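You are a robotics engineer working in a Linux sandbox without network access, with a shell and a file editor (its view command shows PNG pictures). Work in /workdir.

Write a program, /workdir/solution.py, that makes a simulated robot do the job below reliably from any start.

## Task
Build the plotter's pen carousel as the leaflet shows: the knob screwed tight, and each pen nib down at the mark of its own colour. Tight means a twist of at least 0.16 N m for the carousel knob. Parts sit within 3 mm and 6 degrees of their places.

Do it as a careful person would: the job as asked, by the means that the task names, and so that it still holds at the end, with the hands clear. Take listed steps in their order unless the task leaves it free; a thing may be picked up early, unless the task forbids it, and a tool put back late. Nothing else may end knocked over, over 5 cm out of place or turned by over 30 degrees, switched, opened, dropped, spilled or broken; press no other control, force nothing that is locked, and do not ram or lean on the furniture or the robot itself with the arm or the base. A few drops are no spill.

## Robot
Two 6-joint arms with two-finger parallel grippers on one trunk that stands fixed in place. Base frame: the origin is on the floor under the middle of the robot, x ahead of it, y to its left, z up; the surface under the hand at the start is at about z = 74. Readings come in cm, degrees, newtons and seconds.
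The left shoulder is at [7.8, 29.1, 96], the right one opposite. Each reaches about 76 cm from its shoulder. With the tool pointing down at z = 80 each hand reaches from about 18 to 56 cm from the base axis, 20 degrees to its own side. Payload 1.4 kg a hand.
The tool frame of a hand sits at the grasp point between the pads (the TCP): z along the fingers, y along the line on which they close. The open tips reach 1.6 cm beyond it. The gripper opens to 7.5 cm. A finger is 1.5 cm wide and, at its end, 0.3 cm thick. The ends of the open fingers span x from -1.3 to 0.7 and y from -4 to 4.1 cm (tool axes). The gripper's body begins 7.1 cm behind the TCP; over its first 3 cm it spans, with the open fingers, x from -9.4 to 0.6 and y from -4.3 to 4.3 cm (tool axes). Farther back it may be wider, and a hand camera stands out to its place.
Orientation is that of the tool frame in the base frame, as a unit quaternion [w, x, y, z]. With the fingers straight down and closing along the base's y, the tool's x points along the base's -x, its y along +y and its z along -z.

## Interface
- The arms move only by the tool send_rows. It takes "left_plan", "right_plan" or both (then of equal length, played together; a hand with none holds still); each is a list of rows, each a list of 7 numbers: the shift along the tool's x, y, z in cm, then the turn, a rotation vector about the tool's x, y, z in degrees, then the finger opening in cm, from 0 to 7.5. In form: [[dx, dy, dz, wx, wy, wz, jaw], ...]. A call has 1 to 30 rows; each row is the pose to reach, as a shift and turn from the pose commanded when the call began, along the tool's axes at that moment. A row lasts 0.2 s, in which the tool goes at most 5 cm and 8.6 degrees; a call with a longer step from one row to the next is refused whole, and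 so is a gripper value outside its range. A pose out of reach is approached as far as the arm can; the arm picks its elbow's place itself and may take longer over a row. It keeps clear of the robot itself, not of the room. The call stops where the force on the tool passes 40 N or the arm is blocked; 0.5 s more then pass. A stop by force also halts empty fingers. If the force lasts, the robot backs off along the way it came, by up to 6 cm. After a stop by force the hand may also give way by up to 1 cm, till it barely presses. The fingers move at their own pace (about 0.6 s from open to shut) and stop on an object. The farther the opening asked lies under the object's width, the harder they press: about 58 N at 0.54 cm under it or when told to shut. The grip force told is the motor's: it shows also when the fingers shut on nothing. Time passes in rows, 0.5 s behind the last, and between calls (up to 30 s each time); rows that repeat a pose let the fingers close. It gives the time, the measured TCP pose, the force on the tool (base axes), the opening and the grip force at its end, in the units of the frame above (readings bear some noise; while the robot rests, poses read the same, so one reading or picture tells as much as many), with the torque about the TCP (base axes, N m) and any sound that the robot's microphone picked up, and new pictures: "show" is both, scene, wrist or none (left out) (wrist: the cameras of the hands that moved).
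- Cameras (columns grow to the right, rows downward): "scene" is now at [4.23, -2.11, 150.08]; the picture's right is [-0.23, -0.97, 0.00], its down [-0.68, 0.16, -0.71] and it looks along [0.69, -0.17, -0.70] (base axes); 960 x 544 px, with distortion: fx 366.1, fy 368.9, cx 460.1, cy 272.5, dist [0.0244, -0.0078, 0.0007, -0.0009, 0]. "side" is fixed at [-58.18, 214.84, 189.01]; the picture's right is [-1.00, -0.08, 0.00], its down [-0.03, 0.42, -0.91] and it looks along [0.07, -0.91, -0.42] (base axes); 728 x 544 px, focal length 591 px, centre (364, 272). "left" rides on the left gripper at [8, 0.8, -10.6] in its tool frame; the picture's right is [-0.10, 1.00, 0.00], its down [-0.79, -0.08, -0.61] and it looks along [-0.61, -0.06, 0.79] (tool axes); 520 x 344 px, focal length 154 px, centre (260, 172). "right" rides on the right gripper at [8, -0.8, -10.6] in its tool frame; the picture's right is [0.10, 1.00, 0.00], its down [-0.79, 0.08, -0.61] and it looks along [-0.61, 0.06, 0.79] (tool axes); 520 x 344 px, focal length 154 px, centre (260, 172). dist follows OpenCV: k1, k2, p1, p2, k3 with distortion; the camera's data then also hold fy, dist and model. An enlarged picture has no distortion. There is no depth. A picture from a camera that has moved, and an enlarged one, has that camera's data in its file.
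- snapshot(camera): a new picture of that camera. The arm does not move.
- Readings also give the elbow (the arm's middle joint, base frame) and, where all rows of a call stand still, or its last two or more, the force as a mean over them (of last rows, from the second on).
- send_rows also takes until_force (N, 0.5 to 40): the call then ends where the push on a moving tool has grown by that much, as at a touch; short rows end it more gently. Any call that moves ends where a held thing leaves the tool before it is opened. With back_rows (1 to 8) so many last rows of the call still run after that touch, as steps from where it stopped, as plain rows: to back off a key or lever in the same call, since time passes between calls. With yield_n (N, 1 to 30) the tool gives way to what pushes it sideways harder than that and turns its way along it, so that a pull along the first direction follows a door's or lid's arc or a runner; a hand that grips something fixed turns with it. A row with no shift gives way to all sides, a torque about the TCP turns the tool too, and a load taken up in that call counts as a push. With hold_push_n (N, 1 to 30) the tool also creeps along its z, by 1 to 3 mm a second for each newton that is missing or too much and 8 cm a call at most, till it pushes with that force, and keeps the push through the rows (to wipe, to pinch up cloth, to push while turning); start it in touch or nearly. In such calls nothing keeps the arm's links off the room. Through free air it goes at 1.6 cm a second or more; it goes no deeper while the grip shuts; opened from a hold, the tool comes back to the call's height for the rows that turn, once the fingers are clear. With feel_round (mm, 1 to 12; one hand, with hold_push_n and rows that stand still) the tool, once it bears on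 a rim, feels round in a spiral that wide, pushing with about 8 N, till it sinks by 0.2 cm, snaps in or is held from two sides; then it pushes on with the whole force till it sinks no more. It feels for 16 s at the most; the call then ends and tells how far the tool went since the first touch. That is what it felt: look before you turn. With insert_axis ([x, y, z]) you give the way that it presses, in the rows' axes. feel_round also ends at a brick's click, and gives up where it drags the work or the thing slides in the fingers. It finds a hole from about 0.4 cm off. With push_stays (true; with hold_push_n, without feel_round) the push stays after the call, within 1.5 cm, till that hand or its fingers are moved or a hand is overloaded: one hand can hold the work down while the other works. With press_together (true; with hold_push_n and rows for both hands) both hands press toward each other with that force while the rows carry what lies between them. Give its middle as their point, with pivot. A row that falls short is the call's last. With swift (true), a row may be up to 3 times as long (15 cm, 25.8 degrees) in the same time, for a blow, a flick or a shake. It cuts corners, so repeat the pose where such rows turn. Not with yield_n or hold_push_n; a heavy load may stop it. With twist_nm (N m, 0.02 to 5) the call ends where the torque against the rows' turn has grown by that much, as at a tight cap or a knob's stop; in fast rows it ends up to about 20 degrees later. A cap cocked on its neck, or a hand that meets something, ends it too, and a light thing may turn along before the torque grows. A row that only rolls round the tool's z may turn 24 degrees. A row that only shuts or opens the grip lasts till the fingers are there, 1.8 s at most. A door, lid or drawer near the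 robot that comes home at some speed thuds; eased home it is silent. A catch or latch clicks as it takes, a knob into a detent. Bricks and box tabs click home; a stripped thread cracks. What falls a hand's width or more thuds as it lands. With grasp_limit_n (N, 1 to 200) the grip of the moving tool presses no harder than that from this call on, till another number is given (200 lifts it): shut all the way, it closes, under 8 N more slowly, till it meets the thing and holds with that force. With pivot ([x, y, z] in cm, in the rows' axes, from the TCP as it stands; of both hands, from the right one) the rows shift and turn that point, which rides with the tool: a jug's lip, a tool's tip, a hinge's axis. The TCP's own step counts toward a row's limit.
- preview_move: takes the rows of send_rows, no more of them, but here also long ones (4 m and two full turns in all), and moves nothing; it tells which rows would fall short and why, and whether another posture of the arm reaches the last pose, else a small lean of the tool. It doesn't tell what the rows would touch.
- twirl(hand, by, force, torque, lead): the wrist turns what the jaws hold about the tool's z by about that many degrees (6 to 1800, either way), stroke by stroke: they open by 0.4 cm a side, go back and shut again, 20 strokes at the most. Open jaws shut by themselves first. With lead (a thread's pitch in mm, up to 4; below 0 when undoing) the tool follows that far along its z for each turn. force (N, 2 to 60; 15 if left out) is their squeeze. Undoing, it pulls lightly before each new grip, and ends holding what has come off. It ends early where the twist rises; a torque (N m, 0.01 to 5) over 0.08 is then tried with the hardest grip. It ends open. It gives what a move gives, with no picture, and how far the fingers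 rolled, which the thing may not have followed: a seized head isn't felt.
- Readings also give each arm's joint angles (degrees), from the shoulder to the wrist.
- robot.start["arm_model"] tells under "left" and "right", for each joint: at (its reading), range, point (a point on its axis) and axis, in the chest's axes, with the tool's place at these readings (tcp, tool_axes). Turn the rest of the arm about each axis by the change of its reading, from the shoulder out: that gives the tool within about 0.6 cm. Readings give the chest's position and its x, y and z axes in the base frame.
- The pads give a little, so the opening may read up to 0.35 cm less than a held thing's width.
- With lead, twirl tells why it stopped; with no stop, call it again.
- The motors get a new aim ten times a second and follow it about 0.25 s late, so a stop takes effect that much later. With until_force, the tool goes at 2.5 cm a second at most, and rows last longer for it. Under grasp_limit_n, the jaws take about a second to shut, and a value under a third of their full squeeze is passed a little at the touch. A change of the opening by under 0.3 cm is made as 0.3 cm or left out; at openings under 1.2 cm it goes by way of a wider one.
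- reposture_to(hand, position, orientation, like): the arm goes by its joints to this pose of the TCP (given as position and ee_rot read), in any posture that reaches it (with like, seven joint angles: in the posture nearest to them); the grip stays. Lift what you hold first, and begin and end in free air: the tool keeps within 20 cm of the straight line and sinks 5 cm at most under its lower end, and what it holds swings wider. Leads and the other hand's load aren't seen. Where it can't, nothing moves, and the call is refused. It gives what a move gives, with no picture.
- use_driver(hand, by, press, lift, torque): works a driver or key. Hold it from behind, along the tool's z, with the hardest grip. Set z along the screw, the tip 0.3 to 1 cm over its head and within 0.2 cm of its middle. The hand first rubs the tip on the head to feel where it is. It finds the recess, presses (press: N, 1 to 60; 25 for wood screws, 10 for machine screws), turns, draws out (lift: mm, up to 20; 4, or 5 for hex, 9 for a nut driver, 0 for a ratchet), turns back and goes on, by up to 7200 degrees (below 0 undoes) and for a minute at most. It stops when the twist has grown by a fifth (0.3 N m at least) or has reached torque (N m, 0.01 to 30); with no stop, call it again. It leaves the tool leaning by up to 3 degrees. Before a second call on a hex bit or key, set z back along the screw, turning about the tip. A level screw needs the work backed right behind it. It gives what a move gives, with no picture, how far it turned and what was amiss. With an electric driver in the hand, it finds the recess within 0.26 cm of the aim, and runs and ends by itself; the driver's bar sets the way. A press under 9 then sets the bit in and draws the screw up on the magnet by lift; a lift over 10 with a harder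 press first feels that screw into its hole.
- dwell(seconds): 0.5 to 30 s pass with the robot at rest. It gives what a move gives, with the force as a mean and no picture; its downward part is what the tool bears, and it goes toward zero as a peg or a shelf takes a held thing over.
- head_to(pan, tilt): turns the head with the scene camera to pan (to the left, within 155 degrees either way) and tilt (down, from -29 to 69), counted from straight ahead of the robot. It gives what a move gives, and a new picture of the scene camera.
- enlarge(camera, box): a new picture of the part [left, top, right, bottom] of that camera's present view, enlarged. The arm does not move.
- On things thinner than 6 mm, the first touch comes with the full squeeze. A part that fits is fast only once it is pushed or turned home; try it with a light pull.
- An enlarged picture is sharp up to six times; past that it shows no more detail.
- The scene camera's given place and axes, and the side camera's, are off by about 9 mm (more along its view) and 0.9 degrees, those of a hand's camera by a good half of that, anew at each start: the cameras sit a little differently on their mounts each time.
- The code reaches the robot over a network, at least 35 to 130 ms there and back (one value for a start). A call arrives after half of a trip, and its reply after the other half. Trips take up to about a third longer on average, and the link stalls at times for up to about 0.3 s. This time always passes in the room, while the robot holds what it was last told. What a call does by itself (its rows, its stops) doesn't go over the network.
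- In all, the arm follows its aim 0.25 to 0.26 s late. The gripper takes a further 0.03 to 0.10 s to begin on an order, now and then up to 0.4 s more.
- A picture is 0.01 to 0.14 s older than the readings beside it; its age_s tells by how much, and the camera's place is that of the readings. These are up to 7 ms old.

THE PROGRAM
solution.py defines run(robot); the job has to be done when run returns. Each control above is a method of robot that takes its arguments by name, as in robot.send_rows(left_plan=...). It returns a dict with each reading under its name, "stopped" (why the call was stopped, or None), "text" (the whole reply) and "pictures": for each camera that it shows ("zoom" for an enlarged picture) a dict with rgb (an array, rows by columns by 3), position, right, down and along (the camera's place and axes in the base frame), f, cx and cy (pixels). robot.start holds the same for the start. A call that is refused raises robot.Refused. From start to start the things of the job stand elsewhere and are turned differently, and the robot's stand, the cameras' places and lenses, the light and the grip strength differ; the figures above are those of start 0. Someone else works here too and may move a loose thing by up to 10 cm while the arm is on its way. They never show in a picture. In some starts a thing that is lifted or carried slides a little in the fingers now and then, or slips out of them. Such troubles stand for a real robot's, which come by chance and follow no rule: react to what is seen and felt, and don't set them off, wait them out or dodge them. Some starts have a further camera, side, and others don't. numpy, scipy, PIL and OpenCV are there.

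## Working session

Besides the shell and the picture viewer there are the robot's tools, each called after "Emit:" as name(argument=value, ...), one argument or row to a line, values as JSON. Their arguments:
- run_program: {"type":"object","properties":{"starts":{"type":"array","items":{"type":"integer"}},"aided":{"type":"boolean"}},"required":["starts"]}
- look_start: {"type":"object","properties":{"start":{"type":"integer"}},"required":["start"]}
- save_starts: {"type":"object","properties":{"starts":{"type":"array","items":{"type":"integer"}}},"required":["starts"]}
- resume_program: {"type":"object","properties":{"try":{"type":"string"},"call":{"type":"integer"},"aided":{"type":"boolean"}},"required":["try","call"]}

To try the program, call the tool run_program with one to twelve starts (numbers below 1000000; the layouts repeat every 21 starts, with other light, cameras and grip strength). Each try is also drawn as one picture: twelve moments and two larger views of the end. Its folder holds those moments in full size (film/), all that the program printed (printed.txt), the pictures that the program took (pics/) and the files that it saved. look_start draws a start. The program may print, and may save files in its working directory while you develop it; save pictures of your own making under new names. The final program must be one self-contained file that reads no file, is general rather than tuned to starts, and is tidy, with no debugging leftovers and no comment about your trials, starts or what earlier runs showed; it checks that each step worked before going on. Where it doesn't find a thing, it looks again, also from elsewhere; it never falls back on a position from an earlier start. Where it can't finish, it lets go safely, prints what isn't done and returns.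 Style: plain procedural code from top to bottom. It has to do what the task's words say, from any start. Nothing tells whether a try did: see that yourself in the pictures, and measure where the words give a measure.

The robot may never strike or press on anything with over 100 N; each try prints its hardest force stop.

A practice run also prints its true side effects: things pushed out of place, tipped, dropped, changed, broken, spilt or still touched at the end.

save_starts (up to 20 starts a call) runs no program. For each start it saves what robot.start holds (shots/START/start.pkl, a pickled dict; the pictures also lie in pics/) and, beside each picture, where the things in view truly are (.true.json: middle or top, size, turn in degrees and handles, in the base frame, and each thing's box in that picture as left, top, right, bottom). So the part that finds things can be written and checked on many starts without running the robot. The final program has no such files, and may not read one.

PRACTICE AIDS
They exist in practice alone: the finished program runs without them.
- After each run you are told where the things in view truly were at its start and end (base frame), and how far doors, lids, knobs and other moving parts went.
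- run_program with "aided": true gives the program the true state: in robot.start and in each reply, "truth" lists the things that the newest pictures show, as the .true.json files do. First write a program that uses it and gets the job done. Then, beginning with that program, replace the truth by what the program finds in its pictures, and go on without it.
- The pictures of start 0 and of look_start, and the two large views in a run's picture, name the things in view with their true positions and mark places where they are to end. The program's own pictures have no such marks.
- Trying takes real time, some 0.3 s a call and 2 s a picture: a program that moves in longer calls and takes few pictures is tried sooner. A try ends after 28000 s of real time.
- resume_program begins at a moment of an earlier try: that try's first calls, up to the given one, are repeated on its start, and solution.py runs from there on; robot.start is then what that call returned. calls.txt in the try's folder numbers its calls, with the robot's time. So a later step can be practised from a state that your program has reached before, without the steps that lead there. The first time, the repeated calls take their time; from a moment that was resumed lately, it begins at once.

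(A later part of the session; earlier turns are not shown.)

Emit:
run_program(
  starts=[6,7,10,11,13,14,15,17,18,19,20,1],
  aided=true,
)

```text
start 6: the program ran to its end; ended at 897 s after 555 calls; force stops 0; side effects: none; picture: runs/014_start6/film.png
truly, at the start (base frame, cm): carousel base middle [58.1, -14.5, 77.6], turned -95.0 degrees; spacer tube middle [68.8, -37.2, 75.9], turned 3.0 degrees; guide disc middle [61.6, 12.1, 75.7], turned -74.0 degrees; black carousel pen middle [52.0, 15.8, 79.2], turned -90.0 degrees; red carousel pen middle [51.7, -34.5, 79.2], turned -86.0 degrees; orange carousel pen middle [52.3, -43.2, 79.2], turned -86.0 degrees; yellow carousel pen middle [52.0, 24.6, 79.2], turned -90.0 degrees; green carousel pen middle [52.0, 11.4, 79.2], turned -90.0 degrees; blue carousel pen middle [51.4, -30.1, 79.2], turned -86.0 degrees; purple carousel pen middle [52.0, 20.2, 79.2], turned -90.0 degrees; pink carousel pen middle [52.0, -38.9, 79.2], turned -86.0 degrees; carousel knob middle [61.8, -44.3, 76.0], turned 15.0 degrees; carousel disc board middle [58.4, 18.0, 76.6], turned -90.0 degrees; carousel knob board middle [58.2, -36.2, 76.6], turned -86.0 degrees; small yellow t-shirt middle [39.6, 50.8, 77.5], its own corners (two of the hem, then the upper outer ends) [[31.9, 50.1, 74.5], [39.1, 51.1, 74.5], [44.7, 40.7, 74.5], [34.2, 58.3, 74.5]], the middle of its top edge [48.1, 48.4, 74.9], 21% lying open; shirt tote middle [50.2, 49.5, 77.0], turned -90.0 degrees
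truly, at the end (base frame, cm): carousel base middle [34.7, -6.4, 77.6], turned -48.0 degrees; spacer tube middle [34.7, -6.5, 76.8], turned 73.0 degrees; guide disc middle [34.7, -6.4, 79.1], turned -138.0 degrees; black carousel pen middle [32.8, -10.4, 78.8], turned -106.0 degrees; red carousel pen middle [36.2, -10.6, 78.8], turned -119.0 degrees; orange carousel pen middle [38.7, -8.4, 78.8], turned 3.0 degrees; yellow carousel pen middle [38.9, -5.0, 78.8], turned -148.0 degrees; green carousel pen middle [36.6, -2.4, 78.8], turned -92.0 degrees; blue carousel pen middle [33.3, -2.3, 78.8], turned -63.0 degrees; purple carousel pen middle [30.8, -4.6, 78.8], turned -129.0 degrees; pink carousel pen middle [30.6, -7.9, 78.8], turned -34.0 degrees; carousel knob middle [34.7, -6.4, 81.2], turned 69.0 degrees; small yellow t-shirt middle [39.6, 50.8, 77.5], its own corners (two of the hem, then the upper outer ends) [[31.9, 50.1, 74.5], [39.1, 51.1, 74.5], [44.7, 40.7, 74.5], [34.2, 58.3, 74.5]], the middle of its top edge [48.1, 48.4, 74.9], 21% lying open; shirt tote middle [50.2, 49.5, 77.0], turned -90.0 degrees; carousel knob board middle [58.2, -36.2, 76.6], turned -86.0 degrees
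base: the base is not where it was; looking again
The carousel is built.

start 7: the program ran to its end; ended at 928 s after 567 calls; force stops 0; side effects: none; picture: runs/014_start7/film.png
truly, at the start (base frame, cm): carousel base middle [52.8, -22.6, 77.6], turned -73.0 degrees; spacer tube middle [58.0, -41.4, 76.2], turned 143.0 degrees; guide disc middle [58.8, 18.3, 75.7], turned 2.0 degrees; black carousel pen middle [48.6, 5.8, 79.2], turned -85.0 degrees; red carousel pen middle [47.1, -48.1, 79.2], turned -85.0 degrees; orange carousel pen middle [47.9, -56.9, 79.2], turned -85.0 degrees; yellow carousel pen middle [47.8, 14.6, 79.2], turned -85.0 degrees; green carousel pen middle [49.0, 1.5, 79.2], turned -85.0 degrees; blue carousel pen middle [46.7, -43.7, 79.2], turned -85.0 degrees; purple carousel pen middle [48.2, 10.2, 79.2], turned -85.0 degrees; pink carousel pen middle [47.5, -52.5, 79.2], turned -85.0 degrees; carousel knob middle [61.8, -53.1, 76.0], turned 80.0 degrees; carousel disc board middle [54.8, 8.6, 76.6], turned -85.0 degrees; carousel knob board middle [53.6, -49.7, 76.6], turned -85.0 degrees; small yellow t-shirt middle [34.7, 40.8, 77.5], its own corners (two of the hem, then the upper outer ends) [[26.9, 40.1, 74.5], [34.1, 41.1, 74.5], [39.7, 30.7, 74.5], [29.3, 48.3, 74.5]], the middle of its top edge [43.2, 38.4, 74.9], 21% lying open; shirt tote middle [45.2, 39.5, 77.0], turned -90.0 degrees
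truly, at the end (base frame, cm): carousel base middle [34.8, -5.5, 77.6], turned -48.0 degrees; spacer tube middle [34.8, -5.6, 76.8], turned -157.0 degrees; guide disc middle [34.8, -5.5, 79.1], turned -138.0 degrees; black carousel pen middle [32.9, -9.4, 78.8], turned -71.0 degrees; red carousel pen middle [36.3, -9.6, 78.8], turned -54.0 degrees; orange carousel pen middle [38.8, -7.4, 78.8], turned 23.0 degrees; yellow carousel pen middle [38.9, -4.0, 78.8], turned -135.0 degrees; green carousel pen middle [36.7, -1.5, 78.8], turned -75.0 degrees; blue carousel pen middle [33.3, -1.4, 78.8], turned -53.0 degrees; purple carousel pen middle [30.8, -3.6, 78.8], turned -115.0 degrees; pink carousel pen middle [30.7, -7.0, 78.8], turned -9.0 degrees; carousel knob middle [34.8, -5.5, 81.2], turned 169.0 degrees; small yellow t-shirt middle [34.7, 40.8, 77.5], its own corners (two of the hem, then the upper outer ends) [[26.9, 40.1, 74.5], [34.1, 41.1, 74.5], [39.7, 30.7, 74.5], [29.3, 48.3, 74.5]], the middle of its top edge [43.2, 38.4, 74.9], 21% lying open; shirt tote middle [45.2, 39.5, 77.0], turned -90.0 degrees; carousel knob board middle [53.6, -49.7, 76.6], turned -85.0 degrees; small green t-shirt middle [55.6, 40.2, 77.6], its own corners (two of the hem, then the upper outer ends) [[53.8, 39.4, 76.5], [55.9, 38.8, 74.5], [57.5, 46.3, 74.5], [58.0, 29.8, 75.2]], the middle of its top edge [61.8, 39.9, 74.5], 20% lying open
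disc: the disc is not where it was; looking again
The carousel is built.

start 10: the program ran to its end; ended at 486 s after 286 calls; force stops 0; side effects: none; picture: runs/014_start10/film.png
truly, at the start (base frame, cm): carousel base middle [51.9, -7.4, 77.6], turned -92.0 degrees; spacer tube middle [62.6, -47.8, 75.9], turned -81.0 degrees; guide disc middle [60.2, 24.2, 75.7], turned -47.0 degrees; black carousel pen middle [45.8, 15.6, 79.2], turned -95.0 degrees; red carousel pen middle [47.3, -34.7, 79.2], turned -92.0 degrees; orange carousel pen middle [47.0, -43.5, 79.2], turned -92.0 degrees; yellow carousel pen middle [46.5, 24.3, 79.2], turned -95.0 degrees; green carousel pen middle [45.4, 11.2, 79.2], turned -95.0 degrees; blue carousel pen middle [47.4, -30.3, 79.2], turned -92.0 degrees; purple carousel pen middle [46.2, 20.0, 79.2], turned -95.0 degrees; pink carousel pen middle [47.1, -39.1, 79.2], turned -92.0 degrees; carousel knob middle [58.4, -39.9, 76.0], turned -44.0 degrees; carousel disc board middle [52.4, 17.2, 76.6], turned -95.0 degrees; carousel knob board middle [53.6, -37.1, 76.6], turned -92.0 degrees; small yellow t-shirt middle [34.7, 50.8, 77.5], its own corners (two of the hem, then the upper outer ends) [[26.9, 50.1, 74.5], [34.1, 51.1, 74.5], [39.8, 40.7, 74.5], [29.3, 58.3, 74.5]], the middle of its top edge [43.2, 48.4, 74.9], 21% lying open; shirt tote middle [45.2, 49.5, 77.0], turned -90.0 degrees
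truly, at the end (base frame, cm): carousel base middle [34.6, -5.0, 77.6], turned -49.0 degrees; spacer tube middle [34.6, -4.9, 76.8], turned -48.0 degrees; guide disc middle [34.6, -5.0, 79.1], turned -49.0 degrees; black carousel pen middle [45.8, 15.6, 79.2], turned -95.0 degrees; red carousel pen middle [42.9, -32.4, 79.2], turned -73.0 degrees; orange carousel pen middle [43.2, -41.3, 79.2], turned -94.0 degrees; yellow carousel pen middle [46.5, 24.3, 79.2], turned -95.0 degrees; green carousel pen middle [45.4, 11.2, 79.2], turned -95.0 degrees; blue carousel pen middle [42.9, -28.1, 79.2], turned -97.0 degrees; purple carousel pen middle [46.2, 20.0, 79.2], turned -95.0 degrees; pink carousel pen middle [43.1, -36.9, 79.2], turned -94.0 degrees; carousel knob middle [36.0, -24.7, 75.2], turned -66.0 degrees; small yellow t-shirt middle [34.7, 50.8, 77.5], its own corners (two of the hem, then the upper outer ends) [[26.9, 50.1, 74.5], [34.1, 51.1, 74.5], [39.8, 40.7, 74.5], [29.3, 58.3, 74.5]], the middle of its top edge [43.2, 48.4, 74.9], 21% lying open; shirt tote middle [45.2, 49.5, 77.0], turned -90.0 degrees; carousel knob board middle [49.4, -34.5, 76.6], turned -88.0 degrees; small green t-shirt middle [55.6, 50.2, 77.6], its own corners (two of the hem, then the upper outer ends) [[53.8, 49.4, 76.5], [55.9, 48.8, 74.5], [57.5, 56.3, 74.5], [58.0, 39.8, 75.2]], the middle of its top edge [61.8, 49.9, 74.5], 20% lying open
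knob: the right hand did not get there: stopped in row 1 (right hand): the force on the tool changed by as much as was asked; the commanded pose now lies on the row's line, as far along as the tool got; looking again
knob: the right hand did not get there: stopped in row 1 (right hand): the force on the tool changed by as much as was asked; the commanded pose now lies on the row's line, as far along as the tool got; looking again
knob: the right hand did not get there: stopped in row 1 (right hand): the force on the tool changed by as much as was asked; the commanded pose now lies on the row's line, as far along as the tool got; looking again
knob: the right hand did not get there: stopped in row 1 (right hand): the force on the tool changed by as much as was asked; the commanded pose now lies on the row's line, as far along as the tool got; looking again
knob: the right hand did not get there: stopped in row 1 (right hand): the force on the tool changed by as much as was asked; the commanded pose now lies on the row's line, as far along as the tool got; looking again
knob: the right hand did not get there: stopped in row 1 (right hand): the force on the tool changed by as much as was asked; the commanded pose now lies on the row's line, as far along as the tool got; looking again
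Stopped: the knob could not be set in place.
Not done: knob, red pen, black pen, yellow pen, orange pen, blue pen, green pen, pink pen, purple pen

start 11: the program ran to its end; ended at 949 s after 612 calls; force stops 0; side effects: none; picture: runs/014_start11/film.png
truly, at the start (base frame, cm): carousel base middle [52.7, -13.3, 77.6], turned -86.0 degrees; spacer tube middle [54.4, -53.2, 75.9], turned -22.0 degrees; guide disc middle [63.1, 22.7, 75.7], turned -67.0 degrees; black carousel pen middle [49.0, 12.9, 79.2], turned -88.0 degrees; red carousel pen middle [46.5, -39.5, 79.2], turned -93.0 degrees; orange carousel pen middle [46.1, -48.3, 79.2], turned -93.0 degrees; yellow carousel pen middle [48.7, 21.7, 79.2], turned -88.0 degrees; green carousel pen middle [49.1, 8.5, 79.2], turned -88.0 degrees; blue carousel pen middle [46.7, -35.1, 79.2], turned -93.0 degrees; purple carousel pen middle [48.8, 17.3, 79.2], turned -88.0 degrees; pink carousel pen middle [46.3, -43.9, 79.2], turned -93.0 degrees; carousel knob middle [64.9, -44.9, 75.5], turned -94.0 degrees; carousel disc board middle [55.3, 15.3, 76.6], turned -88.0 degrees; carousel knob board middle [52.8, -42.0, 76.6], turned -93.0 degrees; small yellow t-shirt middle [34.7, 45.8, 77.5], its own corners (two of the hem, then the upper outer ends) [[26.9, 45.1, 74.5], [34.1, 46.1, 74.5], [39.7, 35.7, 74.5], [29.3, 53.3, 74.5]], the middle of its top edge [43.2, 43.4, 74.9], 21% lying open; shirt tote middle [45.2, 44.5, 77.0], turned -90.0 degrees
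truly, at the end (base frame, cm): carousel base middle [35.0, -6.1, 77.6], turned -48.0 degrees; guide disc middle [35.0, -6.1, 79.1], turned -138.0 degrees; black carousel pen middle [33.1, -10.1, 78.8], turned -164.0 degrees; red carousel pen middle [36.5, -10.3, 78.8], turned -51.0 degrees; orange carousel pen middle [39.0, -8.0, 78.8], turned -11.0 degrees; yellow carousel pen middle [39.1, -4.6, 78.8], turned -134.0 degrees; green carousel pen middle [36.9, -2.1, 78.8], turned -98.0 degrees; blue carousel pen middle [33.5, -2.0, 78.8], turned -60.0 degrees; purple carousel pen middle [31.1, -4.3, 78.8], turned -127.0 degrees; pink carousel pen middle [30.9, -7.6, 78.8], turned -29.0 degrees; carousel knob middle [35.0, -6.1, 81.2], turned 37.0 degrees; small yellow t-shirt middle [34.7, 45.8, 77.5], its own corners (two of the hem, then the upper outer ends) [[26.9, 45.1, 74.5], [34.1, 46.1, 74.5], [39.7, 35.7, 74.5], [29.3, 53.3, 74.5]], the middle of its top edge [43.2, 43.4, 74.9], 21% lying open; shirt tote middle [45.2, 44.5, 77.0], turned -90.0 degrees; carousel knob board middle [52.8, -42.0, 76.6], turned -92.0 degrees; small green t-shirt middle [55.6, 45.2, 77.6], its own corners (two of the hem, then the upper outer ends) [[53.8, 44.4, 76.5], [55.9, 43.8, 74.5], [57.5, 51.3, 74.5], [58.0, 34.8, 75.2]], the middle of its top edge [61.8, 44.9, 74.5], 20% lying open
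The carousel is built.

start 13: the program ran to its end; ended at 456 s after 244 calls; force stops 0; side effects: none; picture: runs/014_start13/film.png
truly, at the start (base frame, cm): carousel base middle [56.7, -16.3, 77.6], turned -95.0 degrees; spacer tube middle [68.3, -52.9, 75.8], turned 73.0 degrees; guide disc middle [67.5, 7.5, 75.7], turned 15.0 degrees; black carousel pen middle [52.0, 10.8, 79.2], turned -90.0 degrees; red carousel pen middle [52.6, -39.7, 79.2], turned -91.0 degrees; orange carousel pen middle [52.5, -48.5, 79.2], turned -91.0 degrees; yellow carousel pen middle [52.0, 19.6, 79.2], turned -90.0 degrees; green carousel pen middle [52.0, 6.4, 79.2], turned -90.0 degrees; blue carousel pen middle [52.7, -35.3, 79.2], turned -91.0 degrees; purple carousel pen middle [52.0, 15.2, 79.2], turned -90.0 degrees; pink carousel pen middle [52.6, -44.1, 79.2], turned -91.0 degrees; carousel knob middle [58.6, -53.8, 75.2], turned -172.0 degrees; carousel knob board middle [59.0, -42.0, 76.6], turned -91.0 degrees; carousel disc board middle [58.4, 13.0, 76.6], turned -90.0 degrees; small yellow t-shirt middle [39.7, 45.8, 77.5], its own corners (two of the hem, then the upper outer ends) [[31.9, 45.1, 74.5], [39.1, 46.1, 74.5], [44.7, 35.7, 74.5], [34.3, 53.3, 74.5]], the middle of its top edge [48.2, 43.4, 74.9], 21% lying open
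truly, at the end (base frame, cm): carousel base middle [34.9, -5.8, 77.6], turned -48.0 degrees; spacer tube middle [56.2, -42.3, 76.5], turned 102.0 degrees; guide disc middle [67.5, 7.5, 75.7], turned 15.0 degrees; black carousel pen middle [52.0, 10.8, 79.2], turned -90.0 degrees; red carousel pen middle [52.6, -39.7, 79.2], turned -91.0 degrees; orange carousel pen middle [52.5, -48.5, 79.2], turned -91.0 degrees; yellow carousel pen middle [52.0, 19.6, 79.2], turned -90.0 degrees; green carousel pen middle [52.0, 6.4, 79.2], turned -90.0 degrees; blue carousel pen middle [52.7, -35.3, 79.2], turned -91.0 degrees; purple carousel pen middle [52.0, 15.2, 79.2], turned -90.0 degrees; pink carousel pen middle [52.6, -44.1, 79.2], turned -91.0 degrees; carousel knob middle [58.6, -53.8, 75.2], turned -172.0 degrees; small yellow t-shirt middle [39.7, 45.8, 77.5], its own corners (two of the hem, then the upper outer ends) [[31.9, 45.1, 74.5], [39.1, 46.1, 74.5], [44.7, 35.7, 74.5], [34.3, 53.3, 74.5]], the middle of its top edge [48.2, 43.4, 74.9], 21% lying open; shirt tote middle [50.2, 44.5, 77.0], turned -90.0 degrees; carousel knob board middle [59.0, -42.0, 76.6], turned -91.0 degrees
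base: the right hand did not get there: stopped in row 2 (right hand): the held thing left the tool; the commanded pose is now the measured one; looking again
tube: the right hand did not get there: stopped in row 9 (right hand): the held thing left the tool; the commanded pose is now the measured one; looking again
tube: the left hand did not get there: it fell short; looking again
tube: the left hand did not get there: it fell short; looking again
tube: the left hand did not get there: it fell short; looking again
tube: the left hand did not get there: it fell short; looking again
tube: the left hand did not get there: it fell short; looking again
Stopped: the tube could not be set in place.
Not done: tube, disc, knob, red pen, black pen, yellow pen, orange pen, blue pen, green pen, pink pen, purple pen

start 14: the program ran to its end; ended at 876 s after 564 calls; force stops 0; side effects: none; picture: runs/014_start14/film.png
truly, at the start (base frame, cm): carousel base middle [51.8, -13.1, 77.6], turned -82.0 degrees; spacer tube middle [55.1, -34.0, 76.2], turned -74.0 degrees; guide disc middle [63.7, 23.9, 75.7], turned 142.0 degrees; black carousel pen middle [47.6, 15.4, 79.2], turned -93.0 degrees; red carousel pen middle [47.7, -37.0, 79.2], turned -85.0 degrees; orange carousel pen middle [48.5, -45.8, 79.2], turned -85.0 degrees; yellow carousel pen middle [48.0, 24.2, 79.2], turned -93.0 degrees; green carousel pen middle [47.4, 11.0, 79.2], turned -93.0 degrees; blue carousel pen middle [47.3, -32.6, 79.2], turned -85.0 degrees; purple carousel pen middle [47.8, 19.8, 79.2], turned -93.0 degrees; pink carousel pen middle [48.1, -41.4, 79.2], turned -85.0 degrees; carousel knob middle [58.5, -40.3, 76.0], turned 130.0 degrees; carousel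 knob board middle [54.3, -38.6, 76.6], turned -85.0 degrees; carousel disc board middle [54.1, 17.3, 76.6], turned -93.0 degrees; small yellow t-shirt middle [34.7, 50.8, 77.5], its own corners (two of the hem, then the upper outer ends) [[26.9, 50.1, 74.5], [34.1, 51.1, 74.5], [39.8, 40.7, 74.5], [29.3, 58.3, 74.5]], the middle of its top edge [43.2, 48.4, 74.9], 21% lying open; shirt tote middle [45.2, 49.5, 77.0], turned -90.0 degrees
truly, at the end (base frame, cm): carousel base middle [34.9, -6.7, 77.6], turned -48.0 degrees; spacer tube middle [35.0, -6.7, 76.8], turned -26.0 degrees; guide disc middle [35.0, -6.7, 79.1], turned 132.0 degrees; black carousel pen middle [33.1, -10.7, 78.8], turned -100.0 degrees; red carousel pen middle [36.4, -10.8, 78.8], turned -123.0 degrees; orange carousel pen middle [38.9, -8.6, 78.8], turned 2.0 degrees; yellow carousel pen middle [39.1, -5.1, 78.8], turned -150.0 degrees; green carousel pen middle [36.9, -2.7, 78.8], turned -107.0 degrees; blue carousel pen middle [33.5, -2.6, 78.8], turned -66.0 degrees; purple carousel pen middle [31.1, -4.8, 78.8], turned -128.0 degrees; pink carousel pen middle [30.9, -8.2, 78.8], turned -30.0 degrees; carousel knob middle [34.9, -6.7, 81.2], turned -136.0 degrees; small yellow t-shirt middle [34.7, 50.8, 77.5], its own corners (two of the hem, then the upper outer ends) [[26.9, 50.1, 74.5], [34.1, 51.1, 74.5], [39.8, 40.7, 74.5], [29.3, 58.3, 74.5]], the middle of its top edge [43.2, 48.4, 74.9], 21% lying open; shirt tote middle [45.2, 49.5, 77.0], turned -90.0 degrees; small green t-shirt middle [55.6, 50.2, 77.6], its own corners (two of the hem, then the upper outer ends) [[53.8, 49.4, 76.5], [55.9, 48.8, 74.5], [57.5, 56.3, 74.5], [58.0, 39.8, 75.2]], the middle of its top edge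 [61.8, 49.9, 74.5], 20% lying open; carousel knob board middle [54.3, -38.6, 76.6], turned -85.0 degrees
red pen: the red pen does not sit in its place; looking again
The carousel is built.

start 15: the program ran to its end; ended at 994 s after 594 calls; force stops 0; side effects: none; picture: runs/014_start15/film.png
truly, at the start (base frame, cm): carousel base middle [52.5, -14.1, 77.6], turned -120.0 degrees; spacer tube middle [56.8, -40.8, 76.2], turned -24.0 degrees; guide disc middle [63.1, 19.7, 75.7], turned 158.0 degrees; black carousel pen middle [47.1, 10.7, 79.2], turned -93.0 degrees; red carousel pen middle [47.2, -40.0, 79.2], turned -91.0 degrees; orange carousel pen middle [47.1, -48.8, 79.2], turned -91.0 degrees; yellow carousel pen middle [47.5, 19.5, 79.2], turned -93.0 degrees; green carousel pen middle [46.9, 6.3, 79.2], turned -93.0 degrees; blue carousel pen middle [47.3, -35.6, 79.2], turned -91.0 degrees; purple carousel pen middle [47.3, 15.1, 79.2], turned -93.0 degrees; pink carousel pen middle [47.1, -44.4, 79.2], turned -91.0 degrees; carousel knob middle [54.0, -50.9, 76.0], turned -157.0 degrees; carousel disc board middle [53.6, 12.6, 76.6], turned -93.0 degrees; carousel knob board middle [53.6, -42.2, 76.6], turned -91.0 degrees; small yellow t-shirt middle [34.7, 45.8, 77.5], its own corners (two of the hem, then the upper outer ends) [[26.9, 45.1, 74.5], [34.1, 46.1, 74.5], [39.7, 35.7, 74.5], [29.3, 53.3, 74.5]], the middle of its top edge [43.2, 43.4, 74.9], 21% lying open; shirt tote middle [45.2, 44.5, 77.0], turned -90.0 degrees
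truly, at the end (base frame, cm): carousel base middle [35.2, -7.0, 77.6], turned -137.0 degrees; spacer tube middle [35.3, -7.0, 76.8], turned 18.0 degrees; guide disc middle [35.2, -7.0, 79.1], turned 132.0 degrees; black carousel pen middle [31.3, -5.1, 78.8], turned -128.0 degrees; red carousel pen middle [31.1, -8.4, 78.8], turned -45.0 degrees; orange carousel pen middle [33.4, -10.9, 78.8], turned -50.0 degrees; yellow carousel pen middle [36.7, -11.1, 78.8], turned -123.0 degrees; green carousel pen middle [39.2, -8.9, 78.8], turned -116.0 degrees; blue carousel pen middle [39.4, -5.5, 78.8], turned -44.0 degrees; purple carousel pen middle [37.1, -3.0, 78.8], turned -103.0 degrees; pink carousel pen middle [33.8, -2.9, 78.8], turned -53.0 degrees; carousel knob middle [35.2, -7.0, 81.2], turned -95.0 degrees; small yellow t-shirt middle [34.7, 45.8, 77.5], its own corners (two of the hem, then the upper outer ends) [[26.9, 45.1, 74.5], [34.1, 46.1, 74.5], [39.7, 35.7, 74.5], [29.3, 53.3, 74.5]], the middle of its top edge [43.2, 43.4, 74.9], 21% lying open; shirt tote middle [45.2, 44.5, 77.0], turned -90.0 degrees; carousel knob board middle [53.6, -42.3, 76.6], turned -91.0 degrees; small green t-shirt middle [55.6, 45.2, 77.6], its own corners (two of the hem, then the upper outer ends) [[53.8, 44.4, 76.5], [55.9, 43.8, 74.5], [57.5, 51.3, 74.5], [58.0, 34.8, 75.2]], the middle of its top edge [61.8, 44.9, 74.5], 20% lying open
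tube: the tube is not where it was; looking again
The carousel is built.

start 17: the program ran to its end; ended at 906 s after 609 calls; force stops 0; side effects: none; picture: runs/014_start17/film.png
truly, at the start (base frame, cm): carousel base middle [57.3, -10.7, 77.6], turned -101.0 degrees; spacer tube middle [59.4, -44.6, 76.2], turned -113.0 degrees; guide disc middle [59.9, 5.8, 75.7], turned -6.0 degrees; black carousel pen middle [51.8, 12.4, 79.2], turned -99.0 degrees; red carousel pen middle [50.6, -42.2, 79.2], turned -78.0 degrees; orange carousel pen middle [52.4, -50.8, 79.2], turned -78.0 degrees; yellow carousel pen middle [53.2, 21.1, 79.2], turned -99.0 degrees; green carousel pen middle [51.1, 8.1, 79.2], turned -99.0 degrees; blue carousel pen middle [49.7, -37.9, 79.2], turned -78.0 degrees; purple carousel pen middle [52.5, 16.8, 79.2], turned -99.0 degrees; pink carousel pen middle [51.5, -46.5, 79.2], turned -78.0 degrees; carousel knob middle [68.0, -50.2, 76.0], turned -48.0 degrees; small yellow t-shirt middle [39.7, 45.8, 77.5], its own corners (two of the hem, then the upper outer ends) [[31.9, 45.1, 74.5], [39.1, 46.1, 74.5], [44.7, 35.7, 74.5], [34.3, 53.3, 74.5]], the middle of its top edge [48.2, 43.4, 74.9], 21% lying open; carousel knob board middle [57.3, -43.1, 76.6], turned -78.0 degrees; carousel disc board middle [58.4, 13.5, 76.6], turned -99.0 degrees; shirt tote middle [50.2, 44.5, 77.0], turned -90.0 degrees
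truly, at the end (base frame, cm): carousel base middle [35.1, -7.2, 77.6], turned -47.0 degrees; spacer tube middle [35.2, -7.3, 76.8], turned -65.0 degrees; guide disc middle [35.2, -7.2, 79.1], turned -47.0 degrees; black carousel pen middle [33.3, -11.2, 78.8], turned -165.0 degrees; red carousel pen middle [36.6, -11.3, 78.8], turned -45.0 degrees; orange carousel pen middle [39.2, -9.1, 78.8], turned 10.0 degrees; yellow carousel pen middle [39.3, -5.7, 78.8], turned -161.0 degrees; green carousel pen middle [37.0, -3.2, 78.8], turned -99.0 degrees; blue carousel pen middle [33.6, -3.1, 78.8], turned -52.0 degrees; purple carousel pen middle [31.2, -5.4, 78.8], turned -135.0 degrees; pink carousel pen middle [31.0, -8.7, 78.8], turned -14.0 degrees; carousel knob middle [35.1, -7.2, 81.2], turned 24.0 degrees; small yellow t-shirt middle [39.7, 45.8, 77.5], its own corners (two of the hem, then the upper outer ends) [[31.9, 45.1, 74.5], [39.1, 46.1, 74.5], [44.7, 35.7, 74.5], [34.3, 53.3, 74.5]], the middle of its top edge [48.2, 43.4, 74.9], 21% lying open; shirt tote middle [50.2, 44.5, 77.0], turned -90.0 degrees; carousel knob board middle [57.2, -43.1, 76.6], turned -78.0 degrees
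pink pen: the pink pen does not sit in its place; looking again
The carousel is built.

start 18: the program ran to its end; ended at 943 s after 628 calls; force stops 0; side effects: none; picture: runs/014_start18/film.png
truly, at the start (base frame, cm): carousel base middle [56.9, -3.8, 77.6], turned -98.0 degrees; spacer tube middle [64.6, -25.5, 76.2], turned -117.0 degrees; guide disc middle [64.9, 19.5, 75.7], turned -62.0 degrees; black carousel pen middle [53.2, 22.4, 79.2], turned -88.0 degrees; red carousel pen middle [51.9, -32.6, 79.2], turned -88.0 degrees; orange carousel pen middle [52.2, -41.4, 79.2], turned -88.0 degrees; yellow carousel pen middle [52.9, 31.2, 79.2], turned -88.0 degrees; green carousel pen middle [53.3, 18.0, 79.2], turned -88.0 degrees; blue carousel pen middle [51.8, -28.2, 79.2], turned -88.0 degrees; purple carousel pen middle [53.0, 26.8, 79.2], turned -88.0 degrees; pink carousel pen middle [52.0, -37.0, 79.2], turned -88.0 degrees; carousel knob middle [59.4, -35.3, 76.0], turned -153.0 degrees; carousel knob board middle [58.4, -34.6, 76.6], turned -88.0 degrees; carousel disc board middle [59.5, 24.9, 76.6], turned -88.0 degrees; small yellow t-shirt middle [39.7, 55.8, 77.5], its own corners (two of the hem, then the upper outer ends) [[31.9, 55.1, 74.5], [39.1, 56.1, 74.5], [44.8, 45.7, 74.5], [34.3, 63.3, 74.5]], the middle of its top edge [48.2, 53.4, 74.9], 21% lying open; shirt tote middle [50.2, 54.5, 77.0], turned -90.0 degrees
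truly, at the end (base frame, cm): carousel base middle [35.0, -6.6, 77.6], turned -48.0 degrees; spacer tube middle [35.0, -6.6, 76.8], turned -64.0 degrees; guide disc middle [35.0, -6.6, 79.1], turned -137.0 degrees; black carousel pen middle [33.2, -10.6, 78.8], turned -95.0 degrees; red carousel pen middle [36.5, -10.8, 78.8], turned -57.0 degrees; orange carousel pen middle [38.9, -8.5, 78.8], turned -20.0 degrees; yellow carousel pen middle [39.1, -5.1, 78.8], turned -160.0 degrees; green carousel pen middle [36.8, -2.6, 78.8], turned -103.0 degrees; blue carousel pen middle [33.4, -2.5, 78.8], turned -67.0 degrees; purple carousel pen middle [31.0, -4.9, 78.8], turned -118.0 degrees; pink carousel pen middle [30.8, -8.1, 78.8], turned -35.0 degrees; carousel knob middle [35.0, -6.6, 81.2], turned -107.0 degrees; small yellow t-shirt middle [39.7, 55.8, 77.5], its own corners (two of the hem, then the upper outer ends) [[31.9, 55.1, 74.5], [39.1, 56.1, 74.5], [44.8, 45.7, 74.5], [34.3, 63.3, 74.5]], the middle of its top edge [48.2, 53.4, 74.9], 21% lying open; shirt tote middle [50.2, 54.5, 77.0], turned -90.0 degrees
base: the right hand did not get there: stopped in row 5 (right hand): the held thing left the tool; the commanded pose is now the measured one; looking again
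base: the right hand did not get there: stopped in row 8 (right hand): the held thing left the tool; the commanded pose is now the measured one; looking again
The carousel is built.

start 19: the program ran to its end; ended at 323 s after 179 calls; force stops 0; side effects: pc spacer is still touched; picture: runs/014_start19/film.png
truly, at the start (base frame, cm): carousel base middle [57.2, -9.3, 77.6], turned -105.0 degrees; spacer tube middle [61.9, -30.6, 76.2], turned -81.0 degrees; guide disc middle [62.0, 13.2, 75.7], turned 5.0 degrees; black carousel pen middle [52.0, 15.8, 79.2], turned -90.0 degrees; red carousel pen middle [52.8, -37.5, 79.2], turned -89.0 degrees; orange carousel pen middle [53.0, -46.3, 79.2], turned -89.0 degrees; yellow carousel pen middle [52.0, 24.6, 79.2], turned -90.0 degrees; green carousel pen middle [52.0, 11.4, 79.2], turned -90.0 degrees; blue carousel pen middle [52.7, -33.1, 79.2], turned -89.0 degrees; purple carousel pen middle [52.0, 20.2, 79.2], turned -90.0 degrees; pink carousel pen middle [52.9, -41.9, 79.2], turned -89.0 degrees; carousel knob middle [59.5, -47.0, 76.0], turned -4.0 degrees; carousel disc board middle [58.4, 18.0, 76.6], turned -90.0 degrees; carousel knob board middle [59.3, -39.5, 76.6], turned -89.0 degrees; small yellow t-shirt middle [39.7, 50.8, 77.5], its own corners (two of the hem, then the upper outer ends) [[31.9, 50.1, 74.5], [39.1, 51.1, 74.5], [44.8, 40.7, 74.5], [34.3, 58.3, 74.5]], the middle of its top edge [48.2, 48.4, 74.9], 21% lying open
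truly, at the end (base frame, cm): carousel base middle [35.2, -6.5, 77.6], turned -47.0 degrees; spacer tube middle [36.1, 14.0, 79.2], turned -22.0 degrees; guide disc middle [59.7, 18.6, 75.7], turned 6.0 degrees; black carousel pen middle [52.0, 15.8, 79.2], turned -90.0 degrees; red carousel pen middle [52.8, -37.5, 79.2], turned -89.0 degrees; orange carousel pen middle [53.0, -46.3, 79.2], turned -89.0 degrees; yellow carousel pen middle [52.0, 24.6, 79.2], turned -90.0 degrees; green carousel pen middle [52.0, 11.4, 79.2], turned -90.0 degrees; blue carousel pen middle [52.7, -33.1, 79.2], turned -89.0 degrees; purple carousel pen middle [52.0, 20.2, 79.2], turned -90.0 degrees; pink carousel pen middle [52.9, -41.9, 79.2], turned -89.0 degrees; carousel knob middle [59.5, -47.0, 76.0], turned -4.0 degrees; carousel disc board middle [58.4, 18.0, 76.6], turned -90.0 degrees; small yellow t-shirt middle [39.7, 50.8, 77.5], its own corners (two of the hem, then the upper outer ends) [[31.9, 50.1, 74.5], [39.1, 51.1, 74.5], [44.8, 40.7, 74.5], [34.3, 58.3, 74.5]], the middle of its top edge [48.2, 48.4, 74.9], 21% lying open; shirt tote middle [50.2, 49.5, 77.0], turned -90.0 degrees; small green t-shirt middle [60.6, 50.2, 77.6], its own corners (two of the hem, then the upper outer ends) [[58.8, 49.4, 76.5], [60.9, 48.8, 74.5], [62.5, 56.3, 74.5], [63.0, 39.8, 75.2]], the middle of its top edge [66.8, 49.9, 74.5], 20% lying open
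disc: the disc is not where it was; looking again
disc: the disc is not where it was; looking again
disc: the disc is not where it was; looking again
disc: the disc is not where it was; looking again
disc: the disc is not where it was; looking again
disc: the disc is not where it was; looking again
Stopped: the disc could not be set in place.
Not done: disc, knob, red pen, black pen, yellow pen, orange pen, blue pen, green pen, pink pen, purple pen
The left hand could not be cleared away: the disc is not where it was

start 20: the program ran to its end; ended at 886 s after 567 calls; force stops 0; side effects: none; picture: runs/014_start20/film.png
truly, at the start (base frame, cm): carousel base middle [53.1, -27.5, 77.6], turned -96.0 degrees; spacer tube middle [54.8, -52.5, 76.2], turned -24.0 degrees; guide disc middle [63.1, 7.2, 75.7], turned 19.0 degrees; black carousel pen middle [48.6, 3.7, 79.2], turned -94.0 degrees; red carousel pen middle [47.5, -50.7, 79.2], turned -83.0 degrees; orange carousel pen middle [48.5, -59.4, 79.2], turned -83.0 degrees; yellow carousel pen middle [49.2, 12.5, 79.2], turned -94.0 degrees; green carousel pen middle [48.3, -0.7, 79.2], turned -94.0 degrees; blue carousel pen middle [47.0, -46.3, 79.2], turned -83.0 degrees; purple carousel pen middle [48.9, 8.1, 79.2], turned -94.0 degrees; pink carousel pen middle [48.0, -55.0, 79.2], turned -83.0 degrees; carousel knob middle [62.5, -55.4, 76.0], turned 90.0 degrees; small yellow t-shirt middle [34.7, 35.8, 77.5], its own corners (two of the hem, then the upper outer ends) [[26.9, 35.1, 74.5], [34.1, 36.1, 74.5], [39.7, 25.7, 74.5], [29.3, 43.3, 74.5]], the middle of its top edge [43.2, 33.4, 74.9], 21% lying open; carousel knob board middle [54.1, -52.1, 76.6], turned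 -83.0 degrees; carousel disc board middle [55.1, 5.4, 76.6], turned -94.0 degrees; shirt tote middle [45.2, 34.5, 77.0], turned -90.0 degrees
truly, at the end (base frame, cm): carousel base middle [34.7, -5.7, 77.6], turned -48.0 degrees; spacer tube middle [34.8, -5.7, 76.8], turned 37.0 degrees; guide disc middle [34.8, -5.7, 79.1], turned 42.0 degrees; black carousel pen middle [32.8, -9.7, 78.8], turned -119.0 degrees; red carousel pen middle [36.2, -9.8, 78.8], turned -13.0 degrees; orange carousel pen middle [38.7, -7.6, 78.8], turned 18.0 degrees; yellow carousel pen middle [38.9, -4.2, 78.8], turned -145.0 degrees; green carousel pen middle [36.7, -1.7, 78.8], turned -84.0 degrees; blue carousel pen middle [33.3, -1.6, 78.8], turned -31.0 degrees; purple carousel pen middle [30.8, -3.9, 78.8], turned -121.0 degrees; pink carousel pen middle [30.6, -7.1, 78.8], turned -11.0 degrees; carousel knob middle [34.7, -5.7, 81.2], turned -178.0 degrees; small yellow t-shirt middle [34.7, 35.8, 77.5], its own corners (two of the hem, then the upper outer ends) [[26.9, 35.1, 74.5], [34.1, 36.1, 74.5], [39.7, 25.7, 74.5], [29.3, 43.3, 74.5]], the middle of its top edge [43.2, 33.4, 74.9], 21% lying open; carousel knob board middle [54.1, -52.1, 76.6], turned -83.0 degrees; shirt tote middle [45.2, 34.5, 77.0], turned -90.0 degrees; small green t-shirt middle [55.6, 35.2, 77.6], its own corners (two of the hem, then the upper outer ends) [[53.8, 34.4, 76.5], [55.9, 33.8, 74.5], [57.5, 41.3, 74.5], [58.0, 24.8, 75.2]], the middle of its top edge [61.8, 34.9, 74.5], 20% lying open
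The carousel is built.

start 1: the program ran to its end; ended at 902 s after 540 calls; force stops 0; side effects: none; picture: runs/014_start1/film.png
truly, at the start (base frame, cm): carousel base middle [53.1, -7.4, 77.6], turned -102.0 degrees; spacer tube middle [63.8, -33.6, 76.2], turned 115.0 degrees; guide disc middle [59.3, 25.0, 75.7], turned 107.0 degrees; black carousel pen middle [48.1, 16.8, 79.2], turned -94.0 degrees; red carousel pen middle [48.3, -34.8, 79.2], turned -85.0 degrees; orange carousel pen middle [49.0, -43.5, 79.2], turned -85.0 degrees; yellow carousel pen middle [48.8, 25.6, 79.2], turned -94.0 degrees; green carousel pen middle [47.7, 12.4, 79.2], turned -94.0 degrees; blue carousel pen middle [47.9, -30.4, 79.2], turned -85.0 degrees; purple carousel pen middle [48.4, 21.2, 79.2], turned -94.0 degrees; pink carousel pen middle [48.6, -39.2, 79.2], turned -85.0 degrees; carousel knob middle [55.3, -49.9, 75.2], turned 55.0 degrees; carousel disc board middle [54.6, 18.5, 76.6], turned -94.0 degrees; carousel knob board middle [54.8, -36.4, 76.6], turned -85.0 degrees; small yellow t-shirt middle [34.6, 50.8, 77.5], its own corners (two of the hem, then the upper outer ends) [[26.9, 50.1, 74.5], [34.1, 51.1, 74.5], [39.7, 40.7, 74.5], [29.2, 58.3, 74.5]], the middle of its top edge [43.1, 48.4, 74.9], 21% lying open; shirt tote middle [45.2, 49.5, 77.0], turned -90.0 degrees
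truly, at the end (base frame, cm): carousel base middle [35.1, -6.9, 77.6], turned -48.0 degrees; spacer tube middle [35.2, -6.8, 76.8], turned -176.0 degrees; guide disc middle [35.1, -6.9, 79.1], turned 41.0 degrees; black carousel pen middle [33.2, -10.8, 78.8], turned -98.0 degrees; red carousel pen middle [36.5, -11.0, 78.8], turned -54.0 degrees; orange carousel pen middle [39.1, -8.8, 78.8], turned -11.0 degrees; yellow carousel pen middle [39.3, -5.5, 78.8], turned -154.0 degrees; green carousel pen middle [37.1, -2.9, 78.8], turned -95.0 degrees; blue carousel pen middle [33.7, -2.7, 78.8], turned -63.0 degrees; purple carousel pen middle [31.2, -5.0, 78.8], turned -134.0 degrees; pink carousel pen middle [31.0, -8.3, 78.8], turned -44.0 degrees; carousel knob middle [35.1, -6.9, 81.2], turned 126.0 degrees; small yellow t-shirt middle [34.6, 50.8, 77.5], its own corners (two of the hem, then the upper outer ends) [[26.9, 50.1, 74.5], [34.1, 51.1, 74.5], [39.7, 40.7, 74.5], [29.2, 58.3, 74.5]], the middle of its top edge [43.1, 48.4, 74.9], 21% lying open; shirt tote middle [45.2, 49.5, 77.0], turned -90.0 degrees; small green t-shirt middle [55.6, 50.3, 77.6], its own corners (two of the hem, then the upper outer ends) [[53.8, 49.4, 76.5], [55.9, 48.8, 74.5], [57.5, 56.3, 74.5], [58.0, 39.8, 75.2]], the middle of its top edge [61.8, 49.9, 74.5], 20% lying open; carousel knob board middle [54.8, -36.5, 76.6], turned -85.0 degrees
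The carousel is built.
```

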